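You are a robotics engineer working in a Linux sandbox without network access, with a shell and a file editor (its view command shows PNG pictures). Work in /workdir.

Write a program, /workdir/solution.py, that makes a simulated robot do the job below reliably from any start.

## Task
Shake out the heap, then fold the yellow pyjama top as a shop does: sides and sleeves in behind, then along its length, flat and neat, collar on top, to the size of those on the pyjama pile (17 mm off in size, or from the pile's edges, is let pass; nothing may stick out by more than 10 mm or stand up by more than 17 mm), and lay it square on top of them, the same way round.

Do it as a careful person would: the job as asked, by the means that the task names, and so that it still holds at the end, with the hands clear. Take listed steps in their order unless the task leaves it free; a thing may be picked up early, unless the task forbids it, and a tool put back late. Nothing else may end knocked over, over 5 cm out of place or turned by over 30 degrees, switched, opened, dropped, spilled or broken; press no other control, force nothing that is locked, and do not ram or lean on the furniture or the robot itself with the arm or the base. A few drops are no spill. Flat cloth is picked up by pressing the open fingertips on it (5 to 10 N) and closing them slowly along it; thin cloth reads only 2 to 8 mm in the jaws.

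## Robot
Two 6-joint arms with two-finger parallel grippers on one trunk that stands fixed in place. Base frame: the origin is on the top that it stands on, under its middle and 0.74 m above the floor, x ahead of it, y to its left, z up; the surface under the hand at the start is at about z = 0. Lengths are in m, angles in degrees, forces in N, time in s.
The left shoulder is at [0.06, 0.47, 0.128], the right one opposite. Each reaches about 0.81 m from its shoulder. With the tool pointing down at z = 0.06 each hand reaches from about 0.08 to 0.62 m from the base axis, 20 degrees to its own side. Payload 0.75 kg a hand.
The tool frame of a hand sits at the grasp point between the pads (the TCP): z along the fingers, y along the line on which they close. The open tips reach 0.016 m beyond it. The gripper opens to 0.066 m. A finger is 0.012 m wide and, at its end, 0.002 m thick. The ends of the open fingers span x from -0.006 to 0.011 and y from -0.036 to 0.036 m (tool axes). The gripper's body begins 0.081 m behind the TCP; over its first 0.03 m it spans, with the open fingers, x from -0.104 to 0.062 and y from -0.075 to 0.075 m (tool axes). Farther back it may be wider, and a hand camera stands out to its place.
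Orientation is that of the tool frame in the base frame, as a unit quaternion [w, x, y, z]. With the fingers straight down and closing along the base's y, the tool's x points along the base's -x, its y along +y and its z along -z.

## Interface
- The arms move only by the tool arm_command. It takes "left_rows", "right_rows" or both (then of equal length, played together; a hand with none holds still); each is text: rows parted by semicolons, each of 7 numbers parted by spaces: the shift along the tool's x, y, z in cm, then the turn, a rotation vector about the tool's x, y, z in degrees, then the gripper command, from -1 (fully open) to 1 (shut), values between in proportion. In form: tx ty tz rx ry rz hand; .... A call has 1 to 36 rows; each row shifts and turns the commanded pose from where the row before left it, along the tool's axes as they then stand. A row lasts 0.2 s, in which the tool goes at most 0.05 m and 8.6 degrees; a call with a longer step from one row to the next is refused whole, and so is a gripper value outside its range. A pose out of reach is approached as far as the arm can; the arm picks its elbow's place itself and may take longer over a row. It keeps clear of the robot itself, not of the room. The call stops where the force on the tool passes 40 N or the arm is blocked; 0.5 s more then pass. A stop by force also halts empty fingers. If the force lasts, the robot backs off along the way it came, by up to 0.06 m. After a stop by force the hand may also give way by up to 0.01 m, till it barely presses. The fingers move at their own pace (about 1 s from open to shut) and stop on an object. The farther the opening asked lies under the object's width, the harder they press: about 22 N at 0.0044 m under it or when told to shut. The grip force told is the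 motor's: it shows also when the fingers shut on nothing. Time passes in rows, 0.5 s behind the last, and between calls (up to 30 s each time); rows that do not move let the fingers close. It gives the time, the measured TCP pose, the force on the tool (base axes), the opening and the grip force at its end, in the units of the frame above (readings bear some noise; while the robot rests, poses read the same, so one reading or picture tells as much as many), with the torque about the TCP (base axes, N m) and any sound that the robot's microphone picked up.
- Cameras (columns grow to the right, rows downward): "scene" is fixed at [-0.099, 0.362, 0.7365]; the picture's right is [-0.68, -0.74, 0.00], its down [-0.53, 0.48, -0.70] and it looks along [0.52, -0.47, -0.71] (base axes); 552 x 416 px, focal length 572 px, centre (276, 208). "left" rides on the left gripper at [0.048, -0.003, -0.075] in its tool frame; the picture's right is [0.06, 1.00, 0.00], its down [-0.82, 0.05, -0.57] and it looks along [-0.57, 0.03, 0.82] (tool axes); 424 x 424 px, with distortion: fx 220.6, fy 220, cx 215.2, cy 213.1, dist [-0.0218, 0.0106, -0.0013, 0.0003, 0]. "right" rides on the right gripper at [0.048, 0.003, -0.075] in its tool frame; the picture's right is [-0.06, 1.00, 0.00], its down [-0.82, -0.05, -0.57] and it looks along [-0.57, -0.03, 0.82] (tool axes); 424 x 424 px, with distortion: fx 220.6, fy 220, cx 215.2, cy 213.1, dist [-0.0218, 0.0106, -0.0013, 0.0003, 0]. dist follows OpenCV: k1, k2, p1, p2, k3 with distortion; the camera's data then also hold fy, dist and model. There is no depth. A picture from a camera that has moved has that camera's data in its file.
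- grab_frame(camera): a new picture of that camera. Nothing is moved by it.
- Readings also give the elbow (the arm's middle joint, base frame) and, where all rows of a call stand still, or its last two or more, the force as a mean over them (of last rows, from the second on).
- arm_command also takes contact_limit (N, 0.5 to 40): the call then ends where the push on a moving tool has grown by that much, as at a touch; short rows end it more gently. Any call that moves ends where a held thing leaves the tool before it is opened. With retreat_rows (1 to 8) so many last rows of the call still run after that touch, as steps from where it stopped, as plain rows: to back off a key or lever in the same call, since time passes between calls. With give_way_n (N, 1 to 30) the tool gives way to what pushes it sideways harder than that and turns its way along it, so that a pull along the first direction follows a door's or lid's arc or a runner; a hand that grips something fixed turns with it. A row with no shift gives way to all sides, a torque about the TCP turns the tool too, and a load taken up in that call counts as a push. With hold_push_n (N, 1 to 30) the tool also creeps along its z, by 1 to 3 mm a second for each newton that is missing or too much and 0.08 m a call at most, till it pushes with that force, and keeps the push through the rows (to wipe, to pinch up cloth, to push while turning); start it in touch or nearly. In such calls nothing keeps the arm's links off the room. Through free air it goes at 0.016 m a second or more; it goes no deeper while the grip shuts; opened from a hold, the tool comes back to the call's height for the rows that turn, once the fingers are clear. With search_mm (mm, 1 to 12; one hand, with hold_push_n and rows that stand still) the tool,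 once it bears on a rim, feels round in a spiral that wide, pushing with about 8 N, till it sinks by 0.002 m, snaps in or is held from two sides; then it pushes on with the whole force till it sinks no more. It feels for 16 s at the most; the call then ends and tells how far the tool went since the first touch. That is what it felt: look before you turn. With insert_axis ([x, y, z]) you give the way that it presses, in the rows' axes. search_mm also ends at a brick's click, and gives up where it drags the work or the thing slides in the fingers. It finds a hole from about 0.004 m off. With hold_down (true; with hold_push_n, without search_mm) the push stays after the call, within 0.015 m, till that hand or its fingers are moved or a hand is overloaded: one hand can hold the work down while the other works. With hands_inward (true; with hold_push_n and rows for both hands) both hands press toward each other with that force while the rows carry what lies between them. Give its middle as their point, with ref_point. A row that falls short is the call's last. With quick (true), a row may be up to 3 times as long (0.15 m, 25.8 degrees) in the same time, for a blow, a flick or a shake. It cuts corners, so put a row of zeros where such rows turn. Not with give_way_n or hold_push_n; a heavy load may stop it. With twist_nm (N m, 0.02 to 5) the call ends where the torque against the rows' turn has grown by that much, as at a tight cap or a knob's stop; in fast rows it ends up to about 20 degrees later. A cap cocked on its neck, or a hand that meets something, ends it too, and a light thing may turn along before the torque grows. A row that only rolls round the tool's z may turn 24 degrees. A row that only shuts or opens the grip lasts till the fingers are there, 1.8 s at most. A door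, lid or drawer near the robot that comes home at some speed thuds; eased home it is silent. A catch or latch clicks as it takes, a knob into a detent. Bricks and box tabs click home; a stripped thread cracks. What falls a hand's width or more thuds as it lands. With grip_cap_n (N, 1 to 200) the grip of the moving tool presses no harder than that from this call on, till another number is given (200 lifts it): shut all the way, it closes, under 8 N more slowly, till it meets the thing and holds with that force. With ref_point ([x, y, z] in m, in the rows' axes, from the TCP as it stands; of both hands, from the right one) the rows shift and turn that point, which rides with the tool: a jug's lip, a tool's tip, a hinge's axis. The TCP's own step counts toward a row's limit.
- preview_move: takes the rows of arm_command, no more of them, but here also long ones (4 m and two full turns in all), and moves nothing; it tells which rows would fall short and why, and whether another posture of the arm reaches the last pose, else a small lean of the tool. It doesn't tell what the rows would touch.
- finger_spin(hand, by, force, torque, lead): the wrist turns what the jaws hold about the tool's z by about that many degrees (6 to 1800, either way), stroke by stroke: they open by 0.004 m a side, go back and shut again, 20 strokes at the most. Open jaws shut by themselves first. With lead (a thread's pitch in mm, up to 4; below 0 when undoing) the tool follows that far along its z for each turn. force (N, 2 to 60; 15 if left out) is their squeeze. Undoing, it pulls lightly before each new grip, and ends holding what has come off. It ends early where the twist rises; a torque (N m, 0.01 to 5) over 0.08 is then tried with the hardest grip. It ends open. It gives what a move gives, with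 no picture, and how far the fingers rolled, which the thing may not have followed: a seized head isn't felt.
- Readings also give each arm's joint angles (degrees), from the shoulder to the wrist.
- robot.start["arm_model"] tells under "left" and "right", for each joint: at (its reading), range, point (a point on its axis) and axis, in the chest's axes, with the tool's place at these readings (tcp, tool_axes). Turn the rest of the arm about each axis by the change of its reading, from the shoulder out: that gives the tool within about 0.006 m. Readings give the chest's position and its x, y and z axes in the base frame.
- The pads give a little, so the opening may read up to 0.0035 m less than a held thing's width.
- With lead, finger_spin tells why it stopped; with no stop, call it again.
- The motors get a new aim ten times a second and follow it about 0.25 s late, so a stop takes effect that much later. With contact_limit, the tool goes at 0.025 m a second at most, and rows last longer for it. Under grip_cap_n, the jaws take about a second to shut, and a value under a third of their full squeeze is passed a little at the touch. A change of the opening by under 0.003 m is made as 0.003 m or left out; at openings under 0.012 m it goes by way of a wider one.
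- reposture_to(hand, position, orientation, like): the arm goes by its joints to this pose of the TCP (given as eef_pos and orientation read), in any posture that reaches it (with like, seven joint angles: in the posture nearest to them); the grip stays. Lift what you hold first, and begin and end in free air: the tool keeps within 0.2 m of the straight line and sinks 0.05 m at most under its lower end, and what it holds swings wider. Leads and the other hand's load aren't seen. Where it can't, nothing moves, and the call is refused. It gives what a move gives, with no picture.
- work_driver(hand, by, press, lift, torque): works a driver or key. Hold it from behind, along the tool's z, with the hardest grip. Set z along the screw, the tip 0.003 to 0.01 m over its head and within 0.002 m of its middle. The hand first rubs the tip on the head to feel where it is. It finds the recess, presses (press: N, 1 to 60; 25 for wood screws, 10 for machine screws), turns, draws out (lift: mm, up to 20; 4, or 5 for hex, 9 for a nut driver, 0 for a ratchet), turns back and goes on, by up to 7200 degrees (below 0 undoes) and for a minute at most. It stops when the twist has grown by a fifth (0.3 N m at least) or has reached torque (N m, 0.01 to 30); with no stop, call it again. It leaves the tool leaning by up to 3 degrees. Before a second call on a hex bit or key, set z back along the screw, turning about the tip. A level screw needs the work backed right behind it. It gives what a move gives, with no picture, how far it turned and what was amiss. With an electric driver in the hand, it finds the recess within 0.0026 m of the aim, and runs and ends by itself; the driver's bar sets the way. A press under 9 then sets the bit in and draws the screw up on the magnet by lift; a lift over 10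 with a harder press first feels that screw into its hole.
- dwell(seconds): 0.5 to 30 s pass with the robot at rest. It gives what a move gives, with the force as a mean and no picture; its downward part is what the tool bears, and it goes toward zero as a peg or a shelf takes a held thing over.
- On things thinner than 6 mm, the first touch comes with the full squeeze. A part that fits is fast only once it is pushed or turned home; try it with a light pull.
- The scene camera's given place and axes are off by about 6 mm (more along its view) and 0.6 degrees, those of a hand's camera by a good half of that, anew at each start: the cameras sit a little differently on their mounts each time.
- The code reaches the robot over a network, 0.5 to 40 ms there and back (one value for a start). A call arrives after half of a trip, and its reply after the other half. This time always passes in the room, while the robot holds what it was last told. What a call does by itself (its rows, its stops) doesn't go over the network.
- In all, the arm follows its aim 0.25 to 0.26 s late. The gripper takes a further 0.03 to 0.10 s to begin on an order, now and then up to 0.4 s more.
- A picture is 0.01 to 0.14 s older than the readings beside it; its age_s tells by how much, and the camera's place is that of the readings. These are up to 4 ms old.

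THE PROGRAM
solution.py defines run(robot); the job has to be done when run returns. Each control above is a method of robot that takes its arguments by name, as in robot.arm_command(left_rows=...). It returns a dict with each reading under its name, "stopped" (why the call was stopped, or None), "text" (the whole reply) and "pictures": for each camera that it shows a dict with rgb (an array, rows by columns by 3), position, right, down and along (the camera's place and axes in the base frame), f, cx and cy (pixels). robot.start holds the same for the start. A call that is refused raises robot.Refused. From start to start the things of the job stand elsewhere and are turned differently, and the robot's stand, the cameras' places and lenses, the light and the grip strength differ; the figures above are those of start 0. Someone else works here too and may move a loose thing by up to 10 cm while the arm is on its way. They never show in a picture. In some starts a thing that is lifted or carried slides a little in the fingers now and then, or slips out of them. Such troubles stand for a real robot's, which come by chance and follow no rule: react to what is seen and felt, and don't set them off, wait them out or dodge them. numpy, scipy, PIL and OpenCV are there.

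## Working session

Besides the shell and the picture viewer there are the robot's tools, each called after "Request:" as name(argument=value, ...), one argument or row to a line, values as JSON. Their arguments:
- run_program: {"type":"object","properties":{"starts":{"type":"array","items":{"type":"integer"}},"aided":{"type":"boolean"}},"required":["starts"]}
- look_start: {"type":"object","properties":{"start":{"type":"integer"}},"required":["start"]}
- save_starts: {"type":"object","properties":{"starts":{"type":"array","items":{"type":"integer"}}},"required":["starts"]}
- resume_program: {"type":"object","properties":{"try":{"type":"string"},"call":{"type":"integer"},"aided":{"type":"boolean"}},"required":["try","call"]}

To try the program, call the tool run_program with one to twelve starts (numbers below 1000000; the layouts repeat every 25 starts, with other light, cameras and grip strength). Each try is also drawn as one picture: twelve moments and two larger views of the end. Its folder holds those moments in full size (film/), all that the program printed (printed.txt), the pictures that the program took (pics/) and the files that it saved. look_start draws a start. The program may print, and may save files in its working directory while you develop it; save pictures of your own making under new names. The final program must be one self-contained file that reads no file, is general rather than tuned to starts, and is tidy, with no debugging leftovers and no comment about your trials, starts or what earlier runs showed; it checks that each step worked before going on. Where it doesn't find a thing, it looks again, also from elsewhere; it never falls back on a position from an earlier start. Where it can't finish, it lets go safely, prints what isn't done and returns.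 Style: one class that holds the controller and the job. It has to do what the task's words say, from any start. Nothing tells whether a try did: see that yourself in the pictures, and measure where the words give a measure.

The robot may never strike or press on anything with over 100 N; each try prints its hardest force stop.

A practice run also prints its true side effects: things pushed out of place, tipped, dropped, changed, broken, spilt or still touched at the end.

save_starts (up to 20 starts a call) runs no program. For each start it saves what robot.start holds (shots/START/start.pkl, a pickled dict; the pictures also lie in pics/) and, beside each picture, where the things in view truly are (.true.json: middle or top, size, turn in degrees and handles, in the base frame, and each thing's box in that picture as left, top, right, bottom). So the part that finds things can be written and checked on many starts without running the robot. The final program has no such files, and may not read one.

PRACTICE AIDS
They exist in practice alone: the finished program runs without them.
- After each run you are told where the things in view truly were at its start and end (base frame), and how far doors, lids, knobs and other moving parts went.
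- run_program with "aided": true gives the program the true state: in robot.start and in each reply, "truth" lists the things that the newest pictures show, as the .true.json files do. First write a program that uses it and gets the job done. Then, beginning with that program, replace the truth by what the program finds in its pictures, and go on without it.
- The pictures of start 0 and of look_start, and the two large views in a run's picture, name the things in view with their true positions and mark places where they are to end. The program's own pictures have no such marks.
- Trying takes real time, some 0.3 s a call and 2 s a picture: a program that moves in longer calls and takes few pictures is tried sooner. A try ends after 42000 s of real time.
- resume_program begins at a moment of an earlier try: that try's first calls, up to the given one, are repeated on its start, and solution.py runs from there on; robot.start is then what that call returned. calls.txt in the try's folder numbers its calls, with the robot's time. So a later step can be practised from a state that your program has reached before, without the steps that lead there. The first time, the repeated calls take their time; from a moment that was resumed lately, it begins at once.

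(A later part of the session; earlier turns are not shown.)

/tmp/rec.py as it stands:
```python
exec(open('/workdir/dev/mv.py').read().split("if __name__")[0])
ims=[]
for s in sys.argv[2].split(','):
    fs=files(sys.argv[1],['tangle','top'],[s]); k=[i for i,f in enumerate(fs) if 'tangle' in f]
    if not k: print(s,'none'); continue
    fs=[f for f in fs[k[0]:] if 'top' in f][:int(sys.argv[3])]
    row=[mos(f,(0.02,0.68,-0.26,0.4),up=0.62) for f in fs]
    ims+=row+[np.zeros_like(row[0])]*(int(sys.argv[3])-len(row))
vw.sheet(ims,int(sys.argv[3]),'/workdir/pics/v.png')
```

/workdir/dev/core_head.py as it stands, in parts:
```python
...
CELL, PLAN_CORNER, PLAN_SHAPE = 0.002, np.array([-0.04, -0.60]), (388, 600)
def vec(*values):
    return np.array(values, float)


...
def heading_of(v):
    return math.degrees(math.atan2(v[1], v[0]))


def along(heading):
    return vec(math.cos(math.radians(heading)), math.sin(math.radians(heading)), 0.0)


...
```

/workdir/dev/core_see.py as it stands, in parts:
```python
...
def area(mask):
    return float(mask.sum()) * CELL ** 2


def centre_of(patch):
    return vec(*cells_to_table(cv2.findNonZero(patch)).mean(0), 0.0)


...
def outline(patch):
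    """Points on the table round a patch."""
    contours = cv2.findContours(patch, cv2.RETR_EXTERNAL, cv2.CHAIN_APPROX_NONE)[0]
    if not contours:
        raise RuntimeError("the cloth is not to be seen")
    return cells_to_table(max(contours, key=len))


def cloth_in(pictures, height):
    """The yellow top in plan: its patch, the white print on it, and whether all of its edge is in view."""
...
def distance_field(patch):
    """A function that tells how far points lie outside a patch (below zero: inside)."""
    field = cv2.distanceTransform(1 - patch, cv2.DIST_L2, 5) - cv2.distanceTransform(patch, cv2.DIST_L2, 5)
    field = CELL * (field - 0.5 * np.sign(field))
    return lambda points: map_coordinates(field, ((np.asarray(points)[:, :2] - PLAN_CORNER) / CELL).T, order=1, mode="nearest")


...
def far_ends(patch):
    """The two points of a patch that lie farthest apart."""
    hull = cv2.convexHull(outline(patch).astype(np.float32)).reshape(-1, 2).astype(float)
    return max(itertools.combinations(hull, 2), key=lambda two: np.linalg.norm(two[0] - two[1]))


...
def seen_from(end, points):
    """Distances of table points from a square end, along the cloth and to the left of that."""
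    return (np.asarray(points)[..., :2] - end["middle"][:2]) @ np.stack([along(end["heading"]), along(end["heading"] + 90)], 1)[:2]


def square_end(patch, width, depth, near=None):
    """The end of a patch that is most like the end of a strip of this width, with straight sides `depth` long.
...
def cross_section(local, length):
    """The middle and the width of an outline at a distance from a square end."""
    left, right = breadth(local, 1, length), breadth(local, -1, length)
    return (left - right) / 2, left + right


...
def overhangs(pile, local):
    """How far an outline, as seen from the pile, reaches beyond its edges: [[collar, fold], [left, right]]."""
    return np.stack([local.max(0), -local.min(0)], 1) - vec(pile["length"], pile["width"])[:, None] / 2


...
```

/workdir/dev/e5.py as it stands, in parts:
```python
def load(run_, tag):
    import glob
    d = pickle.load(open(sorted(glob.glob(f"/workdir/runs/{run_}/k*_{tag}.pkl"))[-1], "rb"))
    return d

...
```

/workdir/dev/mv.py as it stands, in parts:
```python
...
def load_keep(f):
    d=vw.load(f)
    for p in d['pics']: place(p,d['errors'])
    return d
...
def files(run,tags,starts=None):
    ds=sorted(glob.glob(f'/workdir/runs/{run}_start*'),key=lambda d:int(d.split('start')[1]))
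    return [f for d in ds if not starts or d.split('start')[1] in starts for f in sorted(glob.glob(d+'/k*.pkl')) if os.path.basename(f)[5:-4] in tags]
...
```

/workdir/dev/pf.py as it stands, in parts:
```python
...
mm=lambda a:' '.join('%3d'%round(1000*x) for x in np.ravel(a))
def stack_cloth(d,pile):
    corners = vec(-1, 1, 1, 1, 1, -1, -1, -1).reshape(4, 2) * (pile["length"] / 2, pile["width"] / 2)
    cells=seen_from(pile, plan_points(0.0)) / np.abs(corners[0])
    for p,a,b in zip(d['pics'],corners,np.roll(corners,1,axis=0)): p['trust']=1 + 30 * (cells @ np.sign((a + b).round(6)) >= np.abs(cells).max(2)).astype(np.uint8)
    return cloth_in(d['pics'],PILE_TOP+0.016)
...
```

View /workdir/pics/v.png

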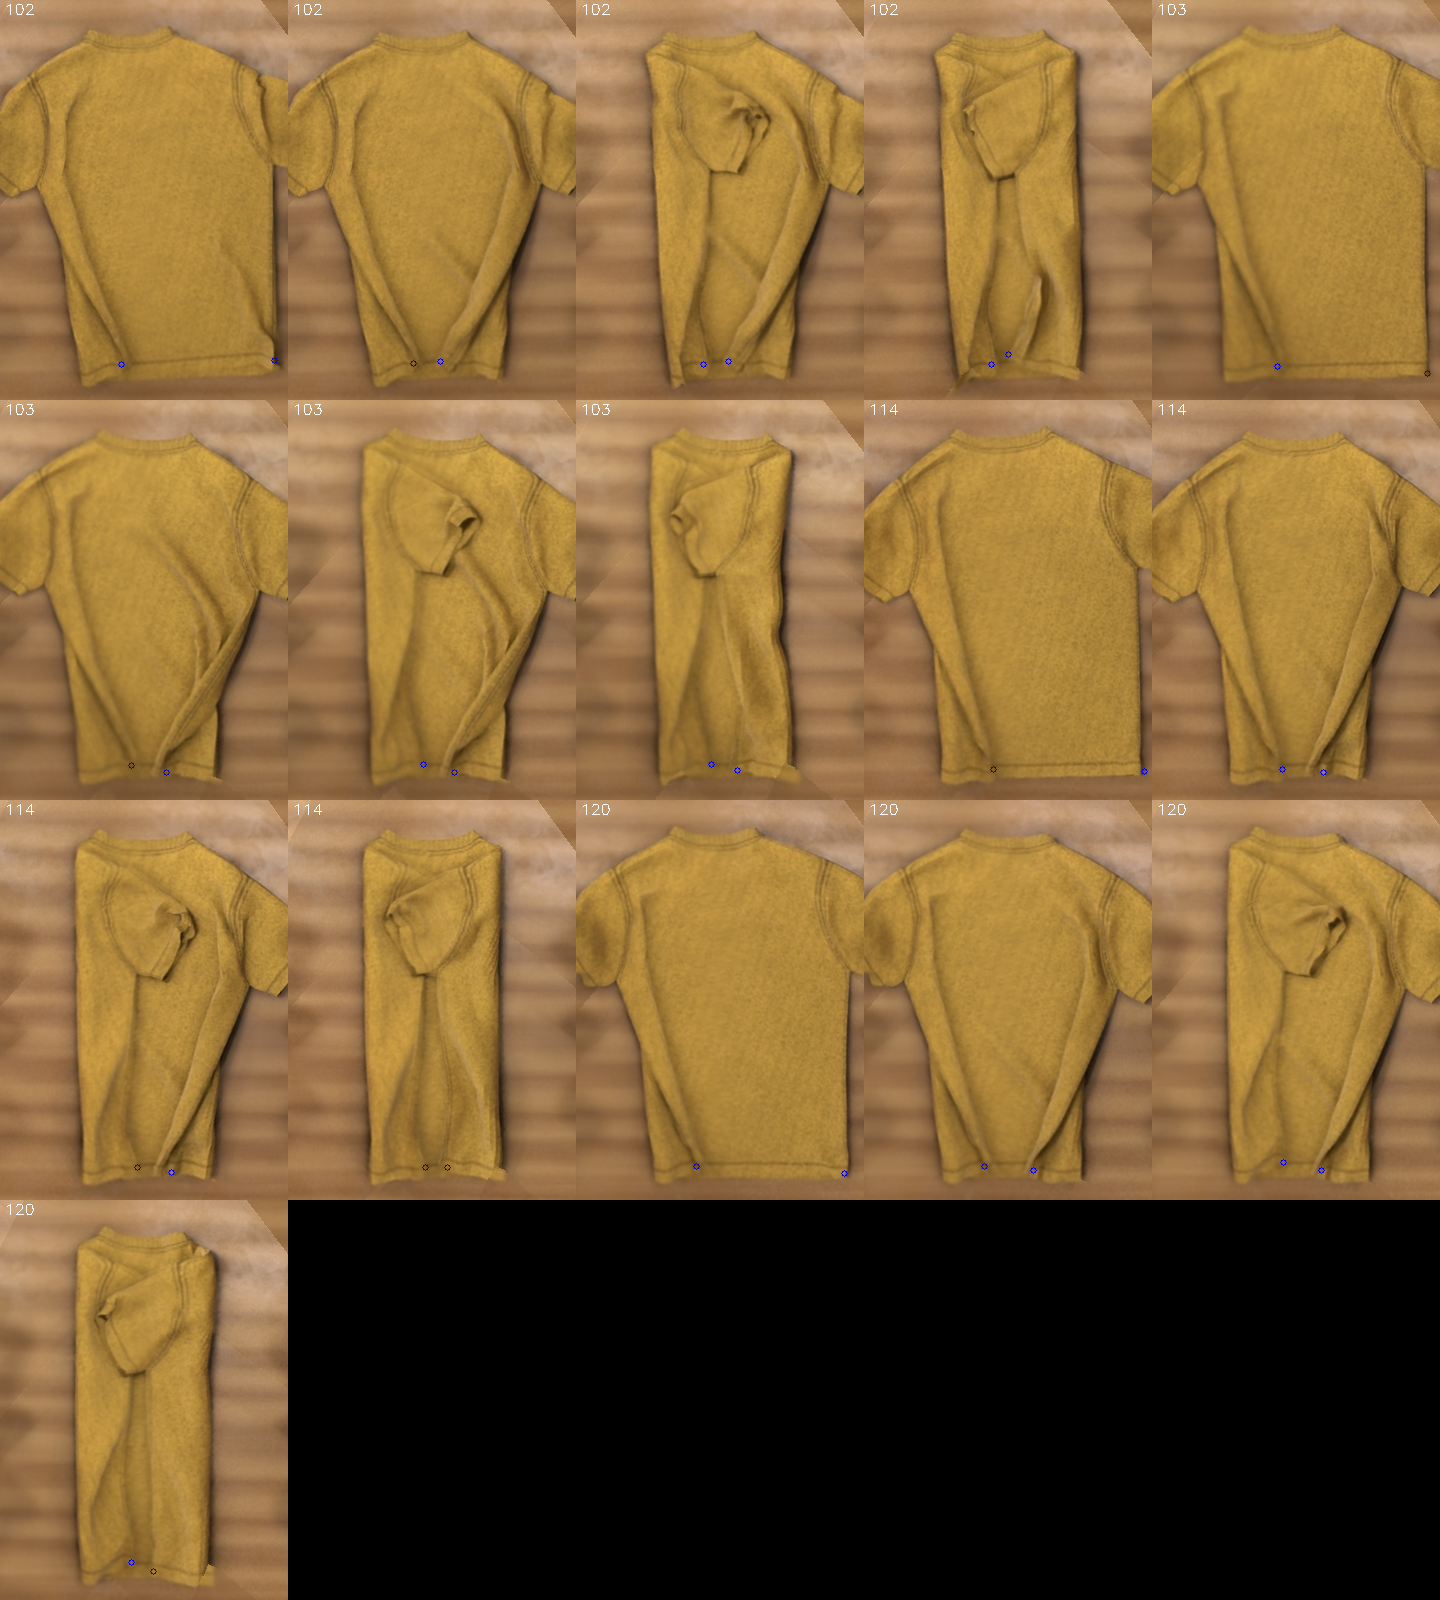

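```bash
cd /workdir; cat > /tmp/hc.py <<'E'
exec(open('/workdir/dev/pf.py').read().split("if __name__=='__main__'")[0])
import re
for run in sys.argv[1].split(','):
  for dd in sorted(glob.glob(f'/workdir/runs/{run}_start*'),key=lambda d:int(d.split('start')[1])):
    s=dd.split('start')[1]; fs=files(run,['strip','pack','laid'],[s]); k=[i for i,f in enumerate(fs) if 'laid' in f]
    if not k: continue
    d=load_keep([f for f in fs[:k[0]] if 'strip' in f][-1]); e=square_end(cloth_in(d['pics'],0.009)['patch'],0.186,0.3,180)
    m0,w0=cross_section(e['local'],0.03); m1=cross_section(e['local'],0.36)[0]
    C=lambda d,F:np.array(sorted(seen_from(F,np.array(d['truth']['own_corners'][:2])).tolist(),key=lambda p:-p[1]))
    a=C(d,e); p=vw.load(fs[k[0]-1]); b=C(p,e)
    l=load_keep(fs[k[0]]); c,h=l['piles'][True]; P=dict(middle=vec(*c[:2],0),heading=h+90,length=.229,width=.189); c=C(l,P)[::-1]
    o=overhangs(P,seen_from(P,outline(stack_cloth(l,l['pile'])['patch'])))
    L=open(dd+'/log.txt').read().split('\n'); i=[j for j,x in enumerate(L) if 'PINCH fold_length right' in x][0]
    g=[x.split()[-1] for x in L if 'PINCH fold_length' in x][:2]; ax=[re.findall(r"axis': \[([-0-9.]*)",L[j-1])[0][:5] for j,x in enumerate(L) if 'PINCH fold_length' in x][:2]
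    print(s,'hem w',mm([w0]),'strip R,L v',mm(a[:,1]-m0),'u',mm(a[:,0]),'| pack v',mm(b[:,1]-m1),'u',mm(b[:,0]),'| laid v',mm(-c[:,1]),'u',mm(c[:,0]),'| over R,L',mm(o[1][::-1]),'gaps L,R',*g,re.findall(r'g([0-9.]+)',L[i+1]),*ax)
E
python3 /tmp/hc.py 028,027
```

```text
100 hem w 167 strip R,L v  17 -16 u  21  14 | pack v  46 -17 u 373 396 | laid v  41 -22 u  27  44 | over R,L  -1  -3 gaps L,R 0.0075 0.0052 ['0.0034', '0.0047'] -0.42 0.641
102 hem w 158 strip R,L v  33  12 u  18  30 | pack v  43   0 u 374 378 | laid v  27 -11 u  41  54 | over R,L   9  -1 gaps L,R 0.0062 0.0057 ['0.0051', '0.0054'] -0.42 0.572
103 hem w 170 strip R,L v  17 -15 u  16   8 | pack v  31 -16 u 376 386 | laid v  28 -11 u  36  57 | over R,L  20 -14 gaps L,R 0.0038 0.006 ['0.0036', '0.0036'] -0.25 0.572
104 hem w 174 strip R,L v  20 -13 u   7   4 | pack v  59 -19 u 344 368 | laid v  50 -18 u  32  57 | over R,L  -3  -4 gaps L,R 0.0076 0.0065 ['0.0032', '0.0031'] -0.34 0.641
105 hem w 191 strip R,L v  55 -13 u  29  27 | pack v  62 -13 u 343 363 | laid v  64 -20 u  50  38 | over R,L  23  15 gaps L,R 0.002 0.0027 ['0.002', '0.0016'] -0.49 0.641
107 hem w 162 strip R,L v   4  -1 u  20  10 | pack v  23 -10 u 333 362 | laid v  21  -8 u  14  45 | over R,L   4  -7 gaps L,R 0.0055 0.0055 ['0.0049', '0.0052'] -0.34 0.572
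108 hem w 156 strip R,L v  26  -1 u  15   9 | pack v  42 -13 u 359 380 | laid v  34  -2 u  29  47 | over R,L  -4   0 gaps L,R 0.0033 0.0076 ['0.003', '0.003'] -0.42 0.641
111 hem w 155 strip R,L v  17 -28 u  19  20 | pack v  26 -43 u 388 385 | laid v   6 -62 u  40  63 | over R,L -12  23 gaps L,R 0.007 0.0066 ['0.0031', '0.0031'] -0.49 -0.49
114 hem w 166 strip R,L v  13 -15 u  13  13 | pack v  48 -15 u 387 391 | laid v  43 -12 u  43  37 | over R,L   0  -5 gaps L,R 0.0064 0.0044 ['0.0042', '0.0044'] -0.34 0.641
115 hem w 166 strip R,L v  21   1 u  20  17 | pack v  43 -21 u 349 367 | laid v  27 -19 u  31  48 | over R,L  12  -5 gaps L,R 0.0039 0.0056 ['0.0036', '0.0034'] -0.34 0.641
120 hem w 162 strip R,L v  17 -11 u  20   9 | pack v  41 -10 u 363 383 | laid v  33  -4 u  40  64 | over R,L  12 -12 gaps L,R 0.0066 0.0063 ['0.005', '0.0056'] -0.25 0.641
123 hem w 164 strip R,L v  14 -15 u   9   8 | pack v  22 -16 u 371 379 | laid v  15 -11 u  45  53 | over R,L  -8  -2 gaps L,R 0.0065 0.006 ['0.0034', '0.0031'] -0.34 0.572
75 hem w 160 strip R,L v  13 -19 u  33  22 | pack v  33 -18 u 398 404 | laid v  28 -28 u  36  42 | over R,L  -6  11 gaps L,R 0.0036 0.0053 ['0.0036', '0.0034'] -0.34 0.641
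77 hem w 154 strip R,L v  16   4 u  23  21 | pack v  24  -3 u 391 396 | laid v  19  -9 u  45  50 | over R,L   6  -7 gaps L,R 0.0061 0.0048 ['0.0038', '0.0045'] -0.34 0.572
78 hem w 148 strip R,L v  11  -5 u   8  10 | pack v  44 -12 u 357 374 | laid v  23 -23 u  52  83 | over R,L -18  12 gaps L,R 0.0056 0.0037 ['0.0037', '0.0037'] -0.34 0.641
79 hem w 146 strip R,L v  19   5 u   7  15 | pack v  15   2 u 375 379 | laid v   4   4 u  36  25 | over R,L  -1   3 gaps L,R 0.0048 0.0036 ['0.0044', '0.0036'] -0.34 0.641
80 hem w 150 strip R,L v  28 -27 u  26  21 | pack v  25 -31 u 371 380 | laid v   7 -26 u  41  28 | over R,L  -6  10 gaps L,R 0.0022 0.0034 ['0.0022', '0.0034'] -0.42 0.705
82 hem w 166 strip R,L v  18 -11 u  14  10 | pack v  23 -12 u 366 388 | laid v  23 -31 u  23  52 | over R,L  -5  15 gaps L,R 0.0063 0.0053 ['0.0061', '0.0032'] -0.25 0.641
83 hem w 156 strip R,L v  34  -2 u  12  21 | pack v  48  -2 u 393 395 | laid v  37  -6 u  31  33 | over R,L   4   3 gaps L,R 0.0032 0.0072 ['0.0026', '0.0032'] -0.34 0.705
86 hem w 162 strip R,L v  29  -5 u  36  35 | pack v  47  -7 u 382 398 | laid v  44 -19 u  31  50 | over R,L  15  11 gaps L,R 0.0024 0.0024 ['0.0024', '0.0024'] -0.42 0.705
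89 hem w 157 strip R,L v   0 -11 u  16  16 | pack v   8 -11 u 383 390 | laid v   9  -9 u  47  41 | over R,L  -5  -2 gaps L,R 0.0041 0.0037 ['0.0041', '0.0035'] -0.25 0.705
90 hem w 152 strip R,L v  14   6 u   7  16 | pack v  16   0 u 394 396 | laid v   7  -2 u  36  34 | over R,L -10  -7 gaps L,R 0.0064 0.0069 ['0.0037', '0.0053'] -0.25 0.705
95 hem w 136 strip R,L v  22  -9 u  16  22 | pack v  36  -5 u 385 381 | laid v  11 -35 u  14 -36 | over R,L  -4   8 gaps L,R 0.0043 0.0051 ['0.0037', '0.0034'] -0.42 0.641
98 hem w 151 strip R,L v  21   1 u  25  21 | pack v  20   7 u 346 374 | laid v  19  -1 u  18  43 | over R,L   3   7 gaps L,R 0.0057 0.0053 ['0.0026', '0.0024'] -0.34 0.705
```

```bash
cd /workdir; grep " laid " runs/028_start104/log.txt | tail -1 | cut -c1-900; grep " laid " runs/028_start120/log.txt | tail -1 | cut -c1-900; python3 /tmp/rec.py 025 $(ls -d runs/025_start* | sed 's/.*start//' | paste -sd,) 7; ls runs/025_start*/ -d
```

```text
[498.4 4435 #368] KEEP 22 laid {'centre': [0.438, -0.146, 0.056], 'corners': [[0.316, -0.137, 0.049], [0.418, -0.266, 0.06], [0.561, -0.109, 0.05], [0.472, -0.027, 0.057]], 'top_z': 0.078, 'own_corners': [[0.497, -0.086, 0.055], [0.508, -0.158, 0.054], [0.427, -0.1, 0.054], [0.494, -0.169, 0.053]], 'lies_open': 0.24, 'neck': [0.52, -0.08, 0.043]} PILES {True: ([0.457, -0.133, 0.031], -59.0), False: ([0.464, -0.13, 0.01], -60.0)}
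[587.1 4357 #398] KEEP 23 laid {'centre': [0.444, -0.134, 0.055], 'corners': [[0.325, -0.122, 0.047], [0.418, -0.259, 0.048], [0.563, -0.117, 0.064], [0.474, -0.012, 0.057]], 'top_z': 0.079, 'own_corners': [[0.508, -0.076, 0.052], [0.508, -0.119, 0.059], [0.436, -0.077, 0.055], [0.496, -0.154, 0.053]], 'lies_open': 0.25, 'neck': [0.514, -0.067, 0.044]} PILES {True: ([0.455, -0.114, 0.031], -57.0), False: ([0.461, -0.11, 0.01], -57.0)}
48 none
runs/025_start25/
runs/025_start27/
runs/025_start28/
runs/025_start29/
runs/025_start30/
runs/025_start32/
runs/025_start33/
runs/025_start36/
runs/025_start39/
runs/025_start40/
runs/025_start45/
runs/025_start48/
```

View /workdir/pics/v.png

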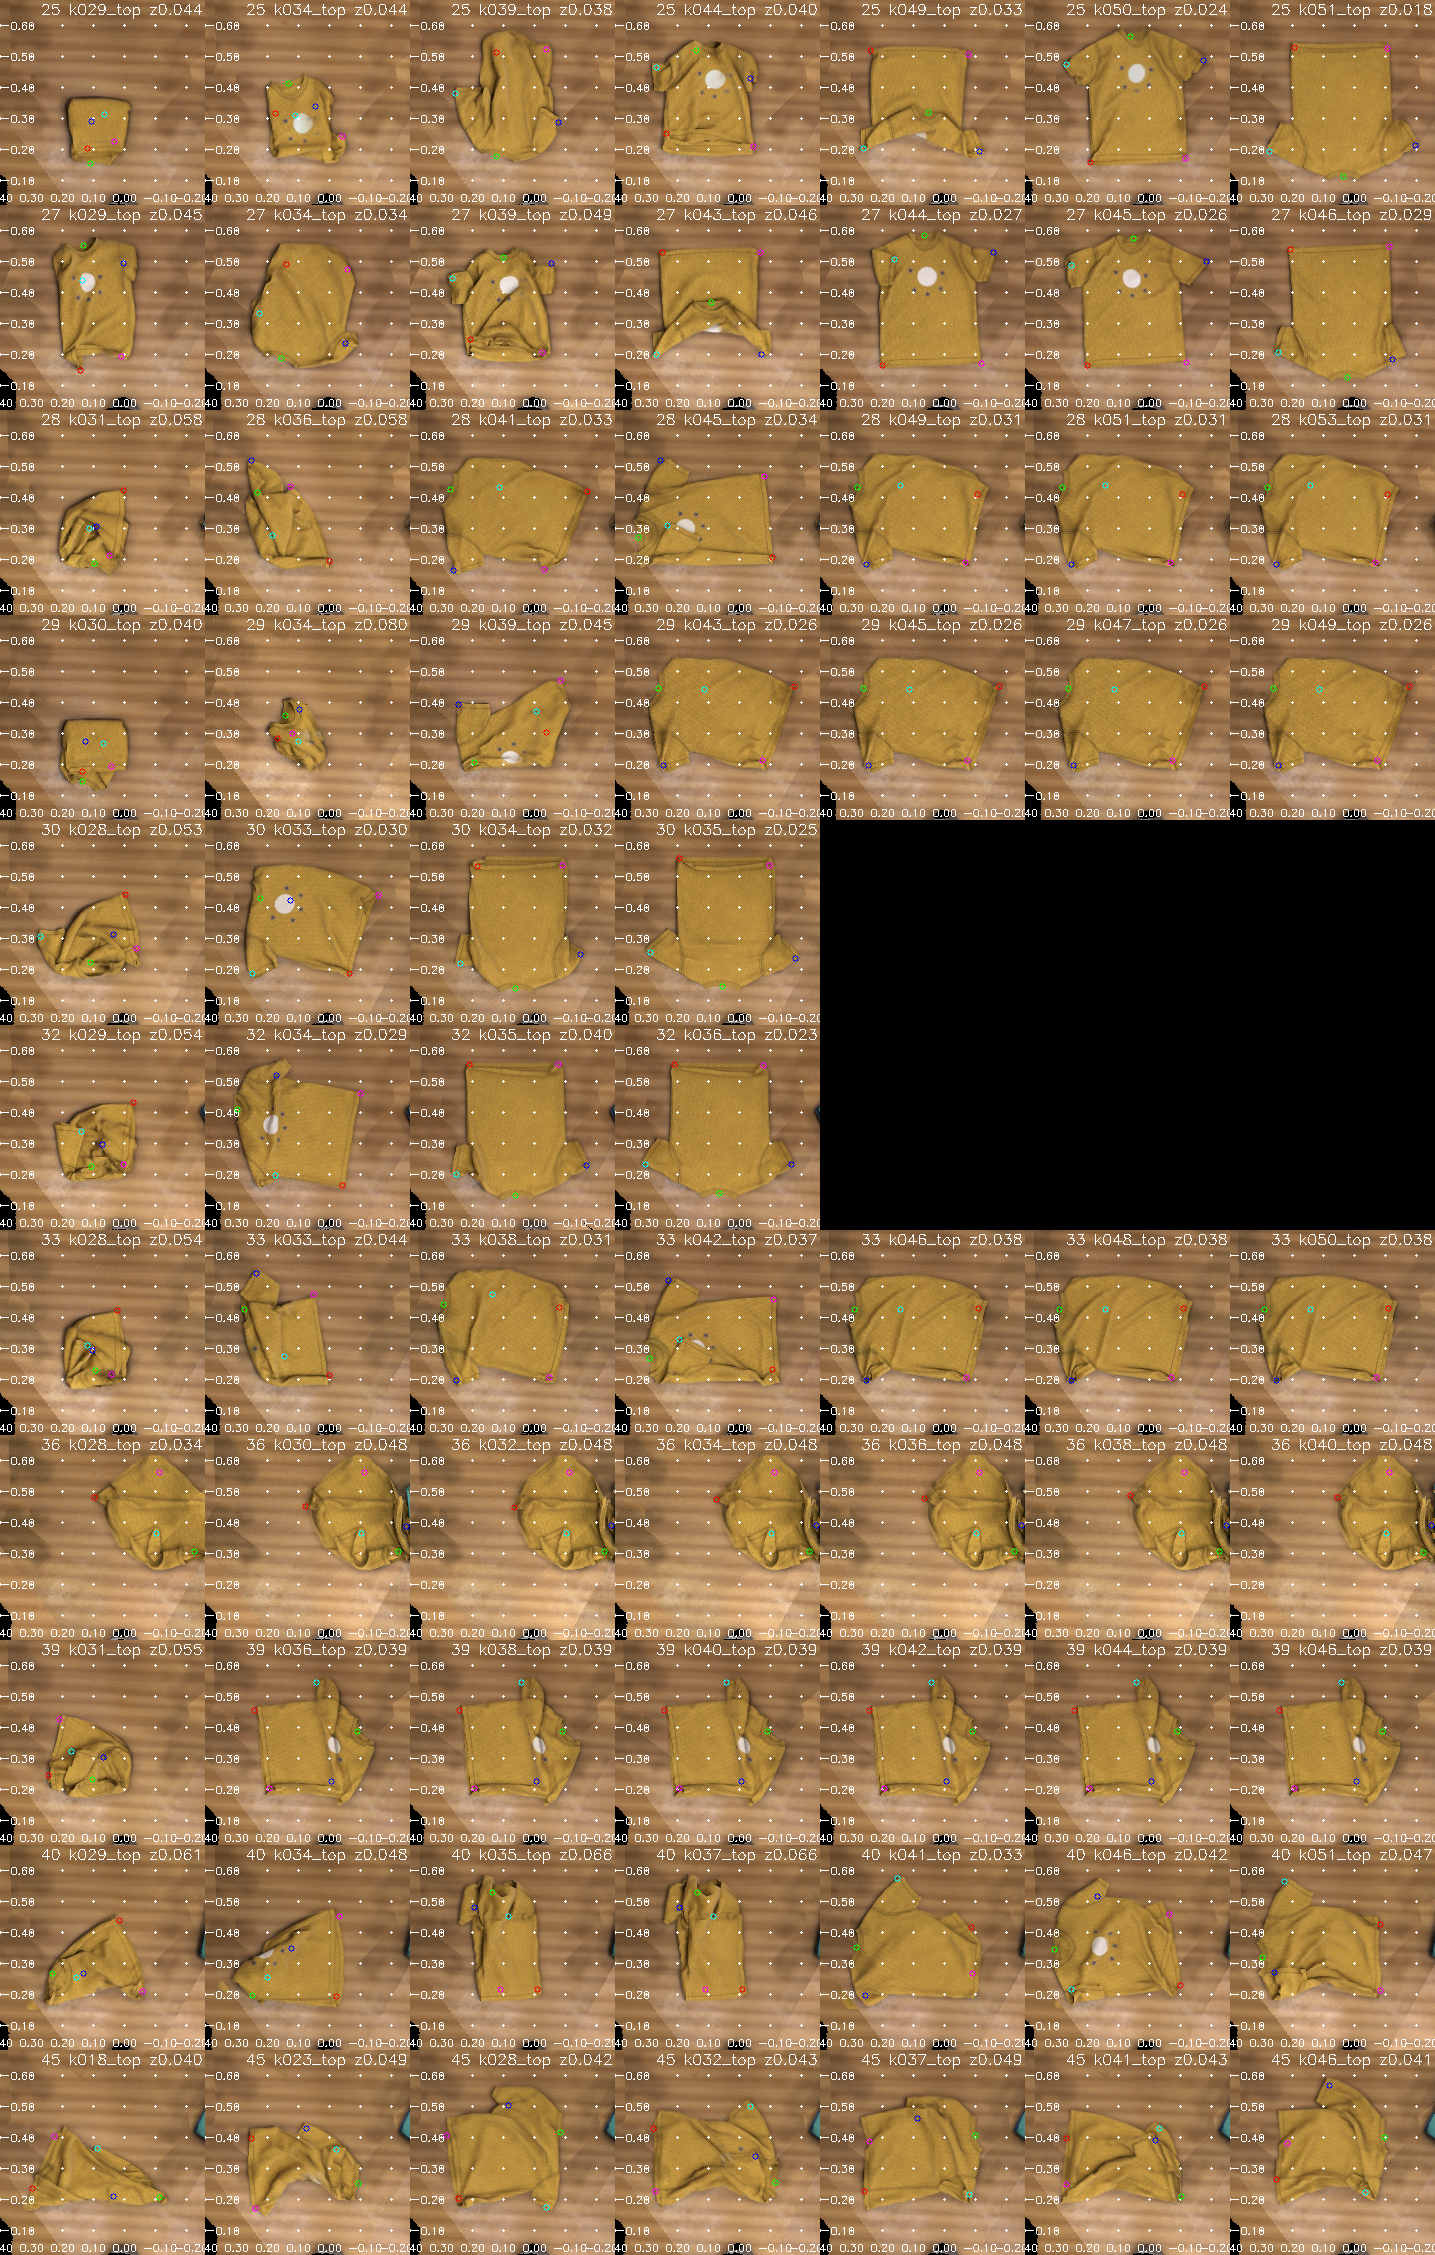

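```bash
cd /workdir; cat > /tmp/cw.py <<'E'
exec(open('/workdir/dev/mv.py').read().split("if __name__")[0])
out=[]
for run in ('028','025'):
  for dd in sorted(glob.glob(f'/workdir/runs/{run}_start*'),key=lambda d:int(d.split('start')[1])):
    s=dd.split('start')[1]; fs=files(run,['tangle','top'],[s]); k=[i for i,f in enumerate(fs) if 'tangle' in f]
    if not k: continue
    last=None
    for f in [f for f in fs[k[0]:] if 'top' in f]:
        t=vw.load(f)['truth']
        if last is not None and np.allclose(last,t['own_corners'],atol=.003): continue
        last=t['own_corners']; d=load_keep(f); c=cloth_in(d['pics'],0.002)
        out.append((run,s,os.path.basename(f)[:4],np.packbits(c['patch']),area(c['white']),t))
pickle.dump(out,open('/tmp/cw.pkl','wb')); print(len(out))
E
time python3 /tmp/cw.py
cat > /tmp/cw2.py <<'E'
exec(open('/workdir/dev/mv.py').read().split("if __name__")[0])
def corners_toward(patch, heading):
    edge = outline(patch)
    for skew in (45, 58, 68):
        corners = [edge[np.argmax(edge @ along(heading + side * skew)[:2])] for side in (1, -1)]
        if np.linalg.norm(corners[0] - corners[1]) > 0.11:
            return corners
    return far_ends(patch)
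for run,s,k,b,w,t in pickle.load(open('/tmp/cw.pkl','rb')):
    patch=np.unpackbits(b).reshape(PLAN_SHAPE); c=centre_of(patch); hem=np.mean(t['own_corners'][:2],0); h=heading_of(hem-np.array(t['neck']))
    lab='FLNR'[int(round(h/90))%4]; D=distance_field(patch); row=[]
    for hd in (0,90,-90):
        a,b=corners_toward(patch,hd); row.append('%3d/%2d'%(1000*np.linalg.norm(a-b),1000*np.abs(D(np.linspace(a,b,20))).mean()))
    print(s,k[1:],lab,*row,end=' | ')
E
python3 /tmp/cw2.py | fold -w 2000
```

```text
217
100 033 F 140/ 5 267/ 7 302/23 | 100 037 L 358/ 7 158/ 6 326/33 | 100 041 L 308/30 266/ 9 274/17 | 100 046 L 299/11 304/14 203/ 9 | 100 051 L 338/ 5 298/14 186/15 | 100 055 L 262/ 8 289/14 235/18 | 100 060 L 178/11 404/24 330/25 | 100 065 F 338/16 349/13 321/ 2 | 100 069 L 225/ 5 329/ 6 285/15 | 100 074 F 307/20 326/14 287/19 | 100 079 L 220/ 2 335/ 6 297/17 | 100 084 F 302/22 329/ 7 248/12 | 100 089 L 186/ 8 369/11 275/15 | 100 094 F 257/22 304/16 263/20 | 102 034 F 112/ 7 294/21 304/17 | 102 038 L 253/ 7 333/33 147/ 9 | 102 043 L 354/ 8 310/ 6 306/23 | 102 047 L 339/17 288/ 5 348/31 | 102 051 L 412/32 295/ 5 289/15 | 102 055 L 323/13 291/ 9 267/ 8 | 102 060 L 367/39 277/ 5 272/13 | 102 064 L 305/ 6 290/ 7 256/14 | 102 069 L 311/26 254/ 5 293/17 | 102 074 L 357/ 7 291/16 142/ 4 | 102 078 L 228/ 7 379/17 305/20 | 102 083 F 425/34 323/12 228/ 9 | 102 087 L 325/17 338/16 198/ 3 | 102 091 F 288/22 324/14 353/17 | 103 040 F 119/12 300/25 315/10 | 103 044 L 259/ 8 310/31 160/ 6 | 103 049 L 336/35 272/ 3 306/19 | 103 053 L 292/ 9 299/ 9 235/18 | 103 058 L 362/ 9 247/14 236/11 | 103 062 L 324/13 295/ 6 236/ 6 | 103 067 L 224/10 412/30 314/19 | 103 072 F 345/16 352/15 229/11 | 103 076 L 227/ 3 355/11 296/23 | 103 081 F 368/27 346/10 231/11 | 103 085 L 232/ 5 362/18 289/15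 | 103 090 F 302/19 341/17 285/13 | 104 032 F 208/14 307/16 285/12 | 104 036 L 294/17 244/18 144/ 2 | 104 041 L 186/17 250/ 7 286/17 | 104 046 L 213/ 8 360/ 8 289/24 | 104 051 F 292/11 394/12 302/17 | 104 056 L 238/ 6 374/ 7 291/27 | 104 061 F 220/ 4 360/ 5 289/29 | 104 066 N 231/ 6 326/11 289/39 | 104 071 F 364/28 356/10 240/20 | 104 075 L 235/ 9 345/ 8 270/18 | 104 080 F 291/22 327/ 8 224/18 | 104 085 L 228/ 4 333/ 9 270/19 | 104 090 F 300/21 338/ 7 267/17 | 104 091 L 339/17 387/14 282/21 | 105 036 F 162/ 6 254/15 329/16 | 105 040 L 316/14 286/25 168/ 6 | 105 045 L 358/32 279/ 2 304/17 | 105 049 L 314/ 9 304/ 5 239/ 4 | 105 054 L 309/20 316/ 6 286/15 | 105 059 L 300/ 6 294/ 6 231/ 5 | 105 064 L 370/12 244
/10 242/ 7 | 105 068 L 313/17 314/12 228/10 | 105 073 L 183/ 8 418/29 340/22 | 105 078 L 317/24 318/12 338/37 | 105 083 L 303/17 329/11 254/12 | 105 088 F 312/18 337/13 303/ 8 | 105 093 N 396/36 346/16 268/ 2 | 105 097 F 297/ 4 336/18 368/ 5 | 107 033 F 139/ 7 309/14 301/19 | 107 037 L 304/ 5 297/17 116/ 1 | 107 042 L 178/11 276/ 8 294/15 | 107 047 L 232/10 339/11 265/ 8 | 107 052 F 168/ 4 353/ 8 347/31 | 107 053 L 344/14 342/28 286/26 | 107 058 F 381/22 352/ 8 232/ 7 | 107 062 L 229/ 5 340/15 302/21 | 107 067 F 459/35 320/15 226/ 7 | 107 071 L 322/17 324/20 203/ 2 | 107 076 F 306/16 319/17 334/24 | 107 081 N 313/25 333/17 295/11 | 107 086 F 258/19 318/14 344/19 | 107 091 N 255/ 6 290/ 6 332/18 | 108 036 F 192/ 7 301/13 298/33 | 108 040 L 267/ 7 297/28 138/11 | 108 045 L 366/ 8 278/17 282/29 | 108 049 L 219/ 8 357/12 178/ 3 | 108 054 F 252/13 358/ 8 294/17 | 108 059 L 226/ 5 336/10 265/32 | 108 064 F 210/ 4 371/12 322/22 | 108 069 N 210/ 6 315/12 300/16 | 108 074 F 293/28 332/ 9 269/23 | 108 079 L 217/ 7 343/ 8 272/23 | 108 084 F 206/11 334/10 315/28 | 108 089 N 248/12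 324/11 307/11 | 108 094 F 215/23 325/12 295/18 | 111 037 L 144/11 168/11 208/ 7 | 111 042 R 308/33 349/12 354/ 8 | 111 046 F 300/ 3 328/ 5 318/16 | 111 047 R 220/ 6 347/14 318/ 6 | 111 048 F 304/ 2 372/ 9 361/10 | 111 049 F 302/ 2 353/16 316/23 | 114 038 F 276/15 324/10 317/19 | 114 042 L 316/19 229/ 2 157/ 4 | 114 047 L 200/15 282/17 280/12 | 114 052 L 232/ 8 373/10 316/24 | 114 057 F 237/20 318/13 283/25 | 114 062 N 288/18 310/12 268/31 | 114 067 F 290/29 318/14 342/16 | 114 072 N 308/16 311/13 322/20 | 114 073 R 226/ 7 344/18 278/ 2 | 114 074 F 294/ 7 340/26 326/16 | 114 079 F 277/ 1 428/31 342/15 | 115 037 F 221/ 8 348/15 224/ 9 | 115 041 L 358/13 141/ 2 269/30 | 115 045 L 397/18 312/ 3 310/23 | 115 049 L 341/16 294/ 1 329/28 | 115 053 L 400/24 253/ 2 288/20 | 115 057 L 330/16 282/ 1 304/18 | 115 061 L 366/33 298/23 284/14 | 115 065 L 324/18 298/ 2 287/23 | 115 070 L 429/32 294/ 5 284/13 | 115 074
 L 334/16 288/ 2 279/18 | 115 078 L 379/26 267/ 2 313/24 | 115 082 L 302/18 284/ 4 311/27 | 115 087 L 345/33 262/ 8 294/12 | 115 091 L 300/ 9 274/ 5 288/26 | 120 033 F 156/13 292/ 7 304/11 | 120 037 F 278/17 358/11 367/20 | 120 039 F 288/25 350/11 335/20 | 120 044 N 375/31 316/14 237/ 8 | 120 048 F 278/10 338/12 337/11 | 120 053 N 407/39 322/16 289/ 5 | 120 054 R 226/ 5 373/15 318/ 9 | 120 055 F 314/ 3 301/ 7 322/16 | 120 056 F 312/ 3 299/ 7 316/18 | 120 057 N 423/40 350/ 6 303/15 | 120 058 N 385/33 358/11 321/17 | 120 059 F 310/ 8 351/13 354/ 7 | 120 060 F 305/ 5 344/15 342/15 | 123 042 F 200/14 323/13 292/ 7 | 123 046 L 270/ 8 185/ 9 136/13 | 123 051 L 223/10 284/17 263/19 | 123 056 L 229/ 8 344/ 9 268/16 | 123 061 F 231/ 8 366/ 6 330/39 | 123 066 N 208/ 2 324/ 7 298/41 | 123 071 F 261/15 345/13 346/34 | 123 076 N 218/ 8 318/ 8 320/35 | 25 029 F 186/ 7 188/ 7 182/ 7 | 25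 034 N 164/ 8 240/10 258/11 | 25 039 F 206/15 363/22 318/ 9 | 25 044 N 324/30 281/ 9 312/ 5 | 25 049 F 304/ 7 335/ 8 336/16 | 25 050 N 450/54 341/16 336/18 | 25 051 F 308/ 2 353/15 336/18 | 27 029 N 226/ 9 366/14 362/10 | 27 034 F 213/15 348/25 290/10 | 27 039 N 337/27 269/ 6 306/ 7 | 27 043 F 312/ 6 344/ 7 333/11 | 27 044 N 392/29 373/ 4 360/14 | 27 045 N 438/39 366/ 9 328/22 | 27 046 F 322/ 2 342/15 362/ 9 | 27 047 F 318/ 1 337/16 350/19 | 28 031 F 181/10 175/14 252/10 | 28 036 R 197/ 8 317/14 252/12 | 28 041 R 397/18 368/32 237/ 3 | 28 045 R 329/17 352/20 287/ 2 | 28 049 R 385/25 356/32 261/ 2 | 29 030 R 180/ 5 196/15 156/ 7 | 29 034 N 173/28 186/11 188/11 | 29 039 R 335/14 216/11 267/14 | 29 043 R 402/19 354/29 282/ 3 | 30 028 F 300/10 131/11 228/ 7 | 30 033 R 396/26 352/15 278/ 1 | 30 034 F 296/ 9 334/ 7 370/ 8 | 30 035 F 298/ 4 327/18 327/16 | 32 029 R 258/11 180/ 7 214/ 6 | 32 034 R 361/ 7 372/31 314/ 2 | 32 035 F 296/ 4 353/10 343/13 | 32 036 F 298/ 6 335/17 332/15 | 33 028 F 172/11 188/12 217/ 3 | 33 033 R 218/13 347/30 280/ 2 | 33 038 R 327/19 364/34 308/24 | 33 042 R 343/16 338/28 270/ 1
 | 33 046 R 391/26 336/26 264/ 4 | 36 028 L 491/41 194/ 5 221/ 9 | 36 030 L 232/34 192/12 328/ 5 | 36 032 L 202/29 216/18 323/ 7 | 36 034 F 260/34 169/ 4 318/ 6 | 36 036 F 141/16 283/32 322/ 7 | 36 038 F 157/22 266/28 306/ 6 | 36 040 F 151/18 274/30 311/ 7 | 36 042 F 213/31 212/17 303/ 6 | 36 044 F 170/23 230/23 357/ 7 | 36 048 L 342/11 326/ 1 216/ 7 | 39 031 L 209/10 233/10 160/10 | 39 036 L 258/14 283/ 4 379/39 | 40 029 R 238/10 144/ 7 263/17 | 40 034 R 347/15 294/38 304/15 | 40 035 N 193/12 376/ 9 327/ 6 | 40 041 R 258/16 376/40 260/24 | 40 046 R 304/12 338/31 300/17 | 40 051 R 313/12 391/35 260/ 6 | 40 056 R 365/17 358/28 312/ 5 | 40 057 F 310/ 2 379/ 5 372/11 | 40 058 F 306/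 1 346/18 354/ 8 | 40 059 N 426/41 359/ 9 357/15 | 40 060 N 476/52 342/20 338/17 | 45 018 L 318/ 9 266/ 3 111/ 3 | 45 023 L 315/21 246/ 8 168/15 | 45 028 L 334/18 288/ 8 356/23 | 45 032 L 314/16 308/14 294/18 | 45 037 L 368/33 292/ 4 276/11 | 45 041 L 312/ 4 297/ 3 236/11 | 45 046 L 280/16 300/ 6 335/32 | 45 051 L 280/12 301/14 325/37 | 45 056 L 236/19 302/12 334/32 | 45 061 L 256/14 292/16 301/35 | 
real	1m1.679s
user	0m53.305s
sys	0m4.607s
```

```bash
cd /workdir; cat dev/ph.py; time python3 dev/ph.py 028 100,102,104,107,108,114,115,120 -1 8
```

```text
"""ph.py run starts which cols: mosaic + height map of the k-th laid keep"""
exec(open("/workdir/dev/pv.py").read().split("a=sys.argv; ims=[]; box=(-0.15")[0])
a=sys.argv; ims=[]; box=(-0.14,0.14,-0.125,0.125)
for dd in sorted(glob.glob(f'/workdir/runs/{a[1]}_start*'),key=lambda d:int(d.split('start')[1])):
    s=dd.split('start')[1]
    if a[2]!='all' and s not in a[2].split(','): continue
    fs=files(a[1],['laid'],[s])
    for k in a[3].split(','):
        if not fs or int(k)>=len(fs): continue
        d=load_keep(fs[int(k)]); t=d['truth']
        if d['piles']: c,h=d['piles'][True]; h+=90
        else: c,h=d['pile']['middle'],d['pile']['heading']
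        pics=framed(d,c,h); H,S=heights(pics,box,np.arange(0,0.056,0.0015)+0.042); H-=0.042
        im=cv2.applyColorMap(np.clip(H/0.05*255,0,255).astype('u1'),cv2.COLORMAP_TURBO)[::-1,::-1,::-1].copy(); im[S[::-1,::-1]<0.1]//=4
        inner=np.zeros(H.shape,bool); inner[45:-45,45:-45]=True; ok=inner&(S>0.1)
        cv2.putText(im,s+(' z%.3f'%(t['top_z']-.042) if t else ''),(4,14),0,0.5,(255,255,255),1); cv2.rectangle(im,(125-95,140-115),(125+95,140+115),(255,255,255),1)
        for j in range(6): cv2.rectangle(im,(10+20*j,268),(30+20*j,278),tuple(int(c) for c in cv2.applyColorMap(np.uint8([[min(255,51*j)]]),cv2.COLORMAP_TURBO)[0,0,::-1]),-1)
        print(s,k,'true peak',t and round(t['top_z']-.042,3),'pctl 20/50/80/99',np.percentile(H[ok],[20,50,80,99]).round(3) if ok.any() else None,'valid %.2f'%(ok.sum()/inner.sum())); ims.append(im)
vw.sheet(ims,int(a[4]),'/workdir/pics/v.png')
100 -1 true peak 0.035 pctl 20/50/80/99 [0.021 0.027 0.029 0.038] valid 0.98
102 -1 true peak 0.033 pctl 20/50/80/99 [0.019 0.026 0.03  0.048] valid 0.81
104 -1 true peak 0.036 pctl 20/50/80/99 [0.026 0.03  0.033 0.048] valid 0.59
107 -1 true peak 0.039 pctl 20/50/80/99 [0.016 0.024 0.032 0.049] valid 0.91
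108 -1 true peak 0.03 pctl 20/50/80/99 [0.021 0.026 0.03  0.054] valid 0.78
114 -1 true peak 0.038 pctl 20/50/80/99 [0.019 0.027 0.033 0.039] valid 0.70
115 -1 true peak 0.037 pctl 20/50/80/99 [0.016 0.026 0.033 0.056] valid 0.80
120 -1 true peak 0.037 pctl 20/50/80/99 [0.021 0.027 0.03  0.036] valid 0.83
real	0m5.955s
user	0m5.509s
sys	0m0.366s
```

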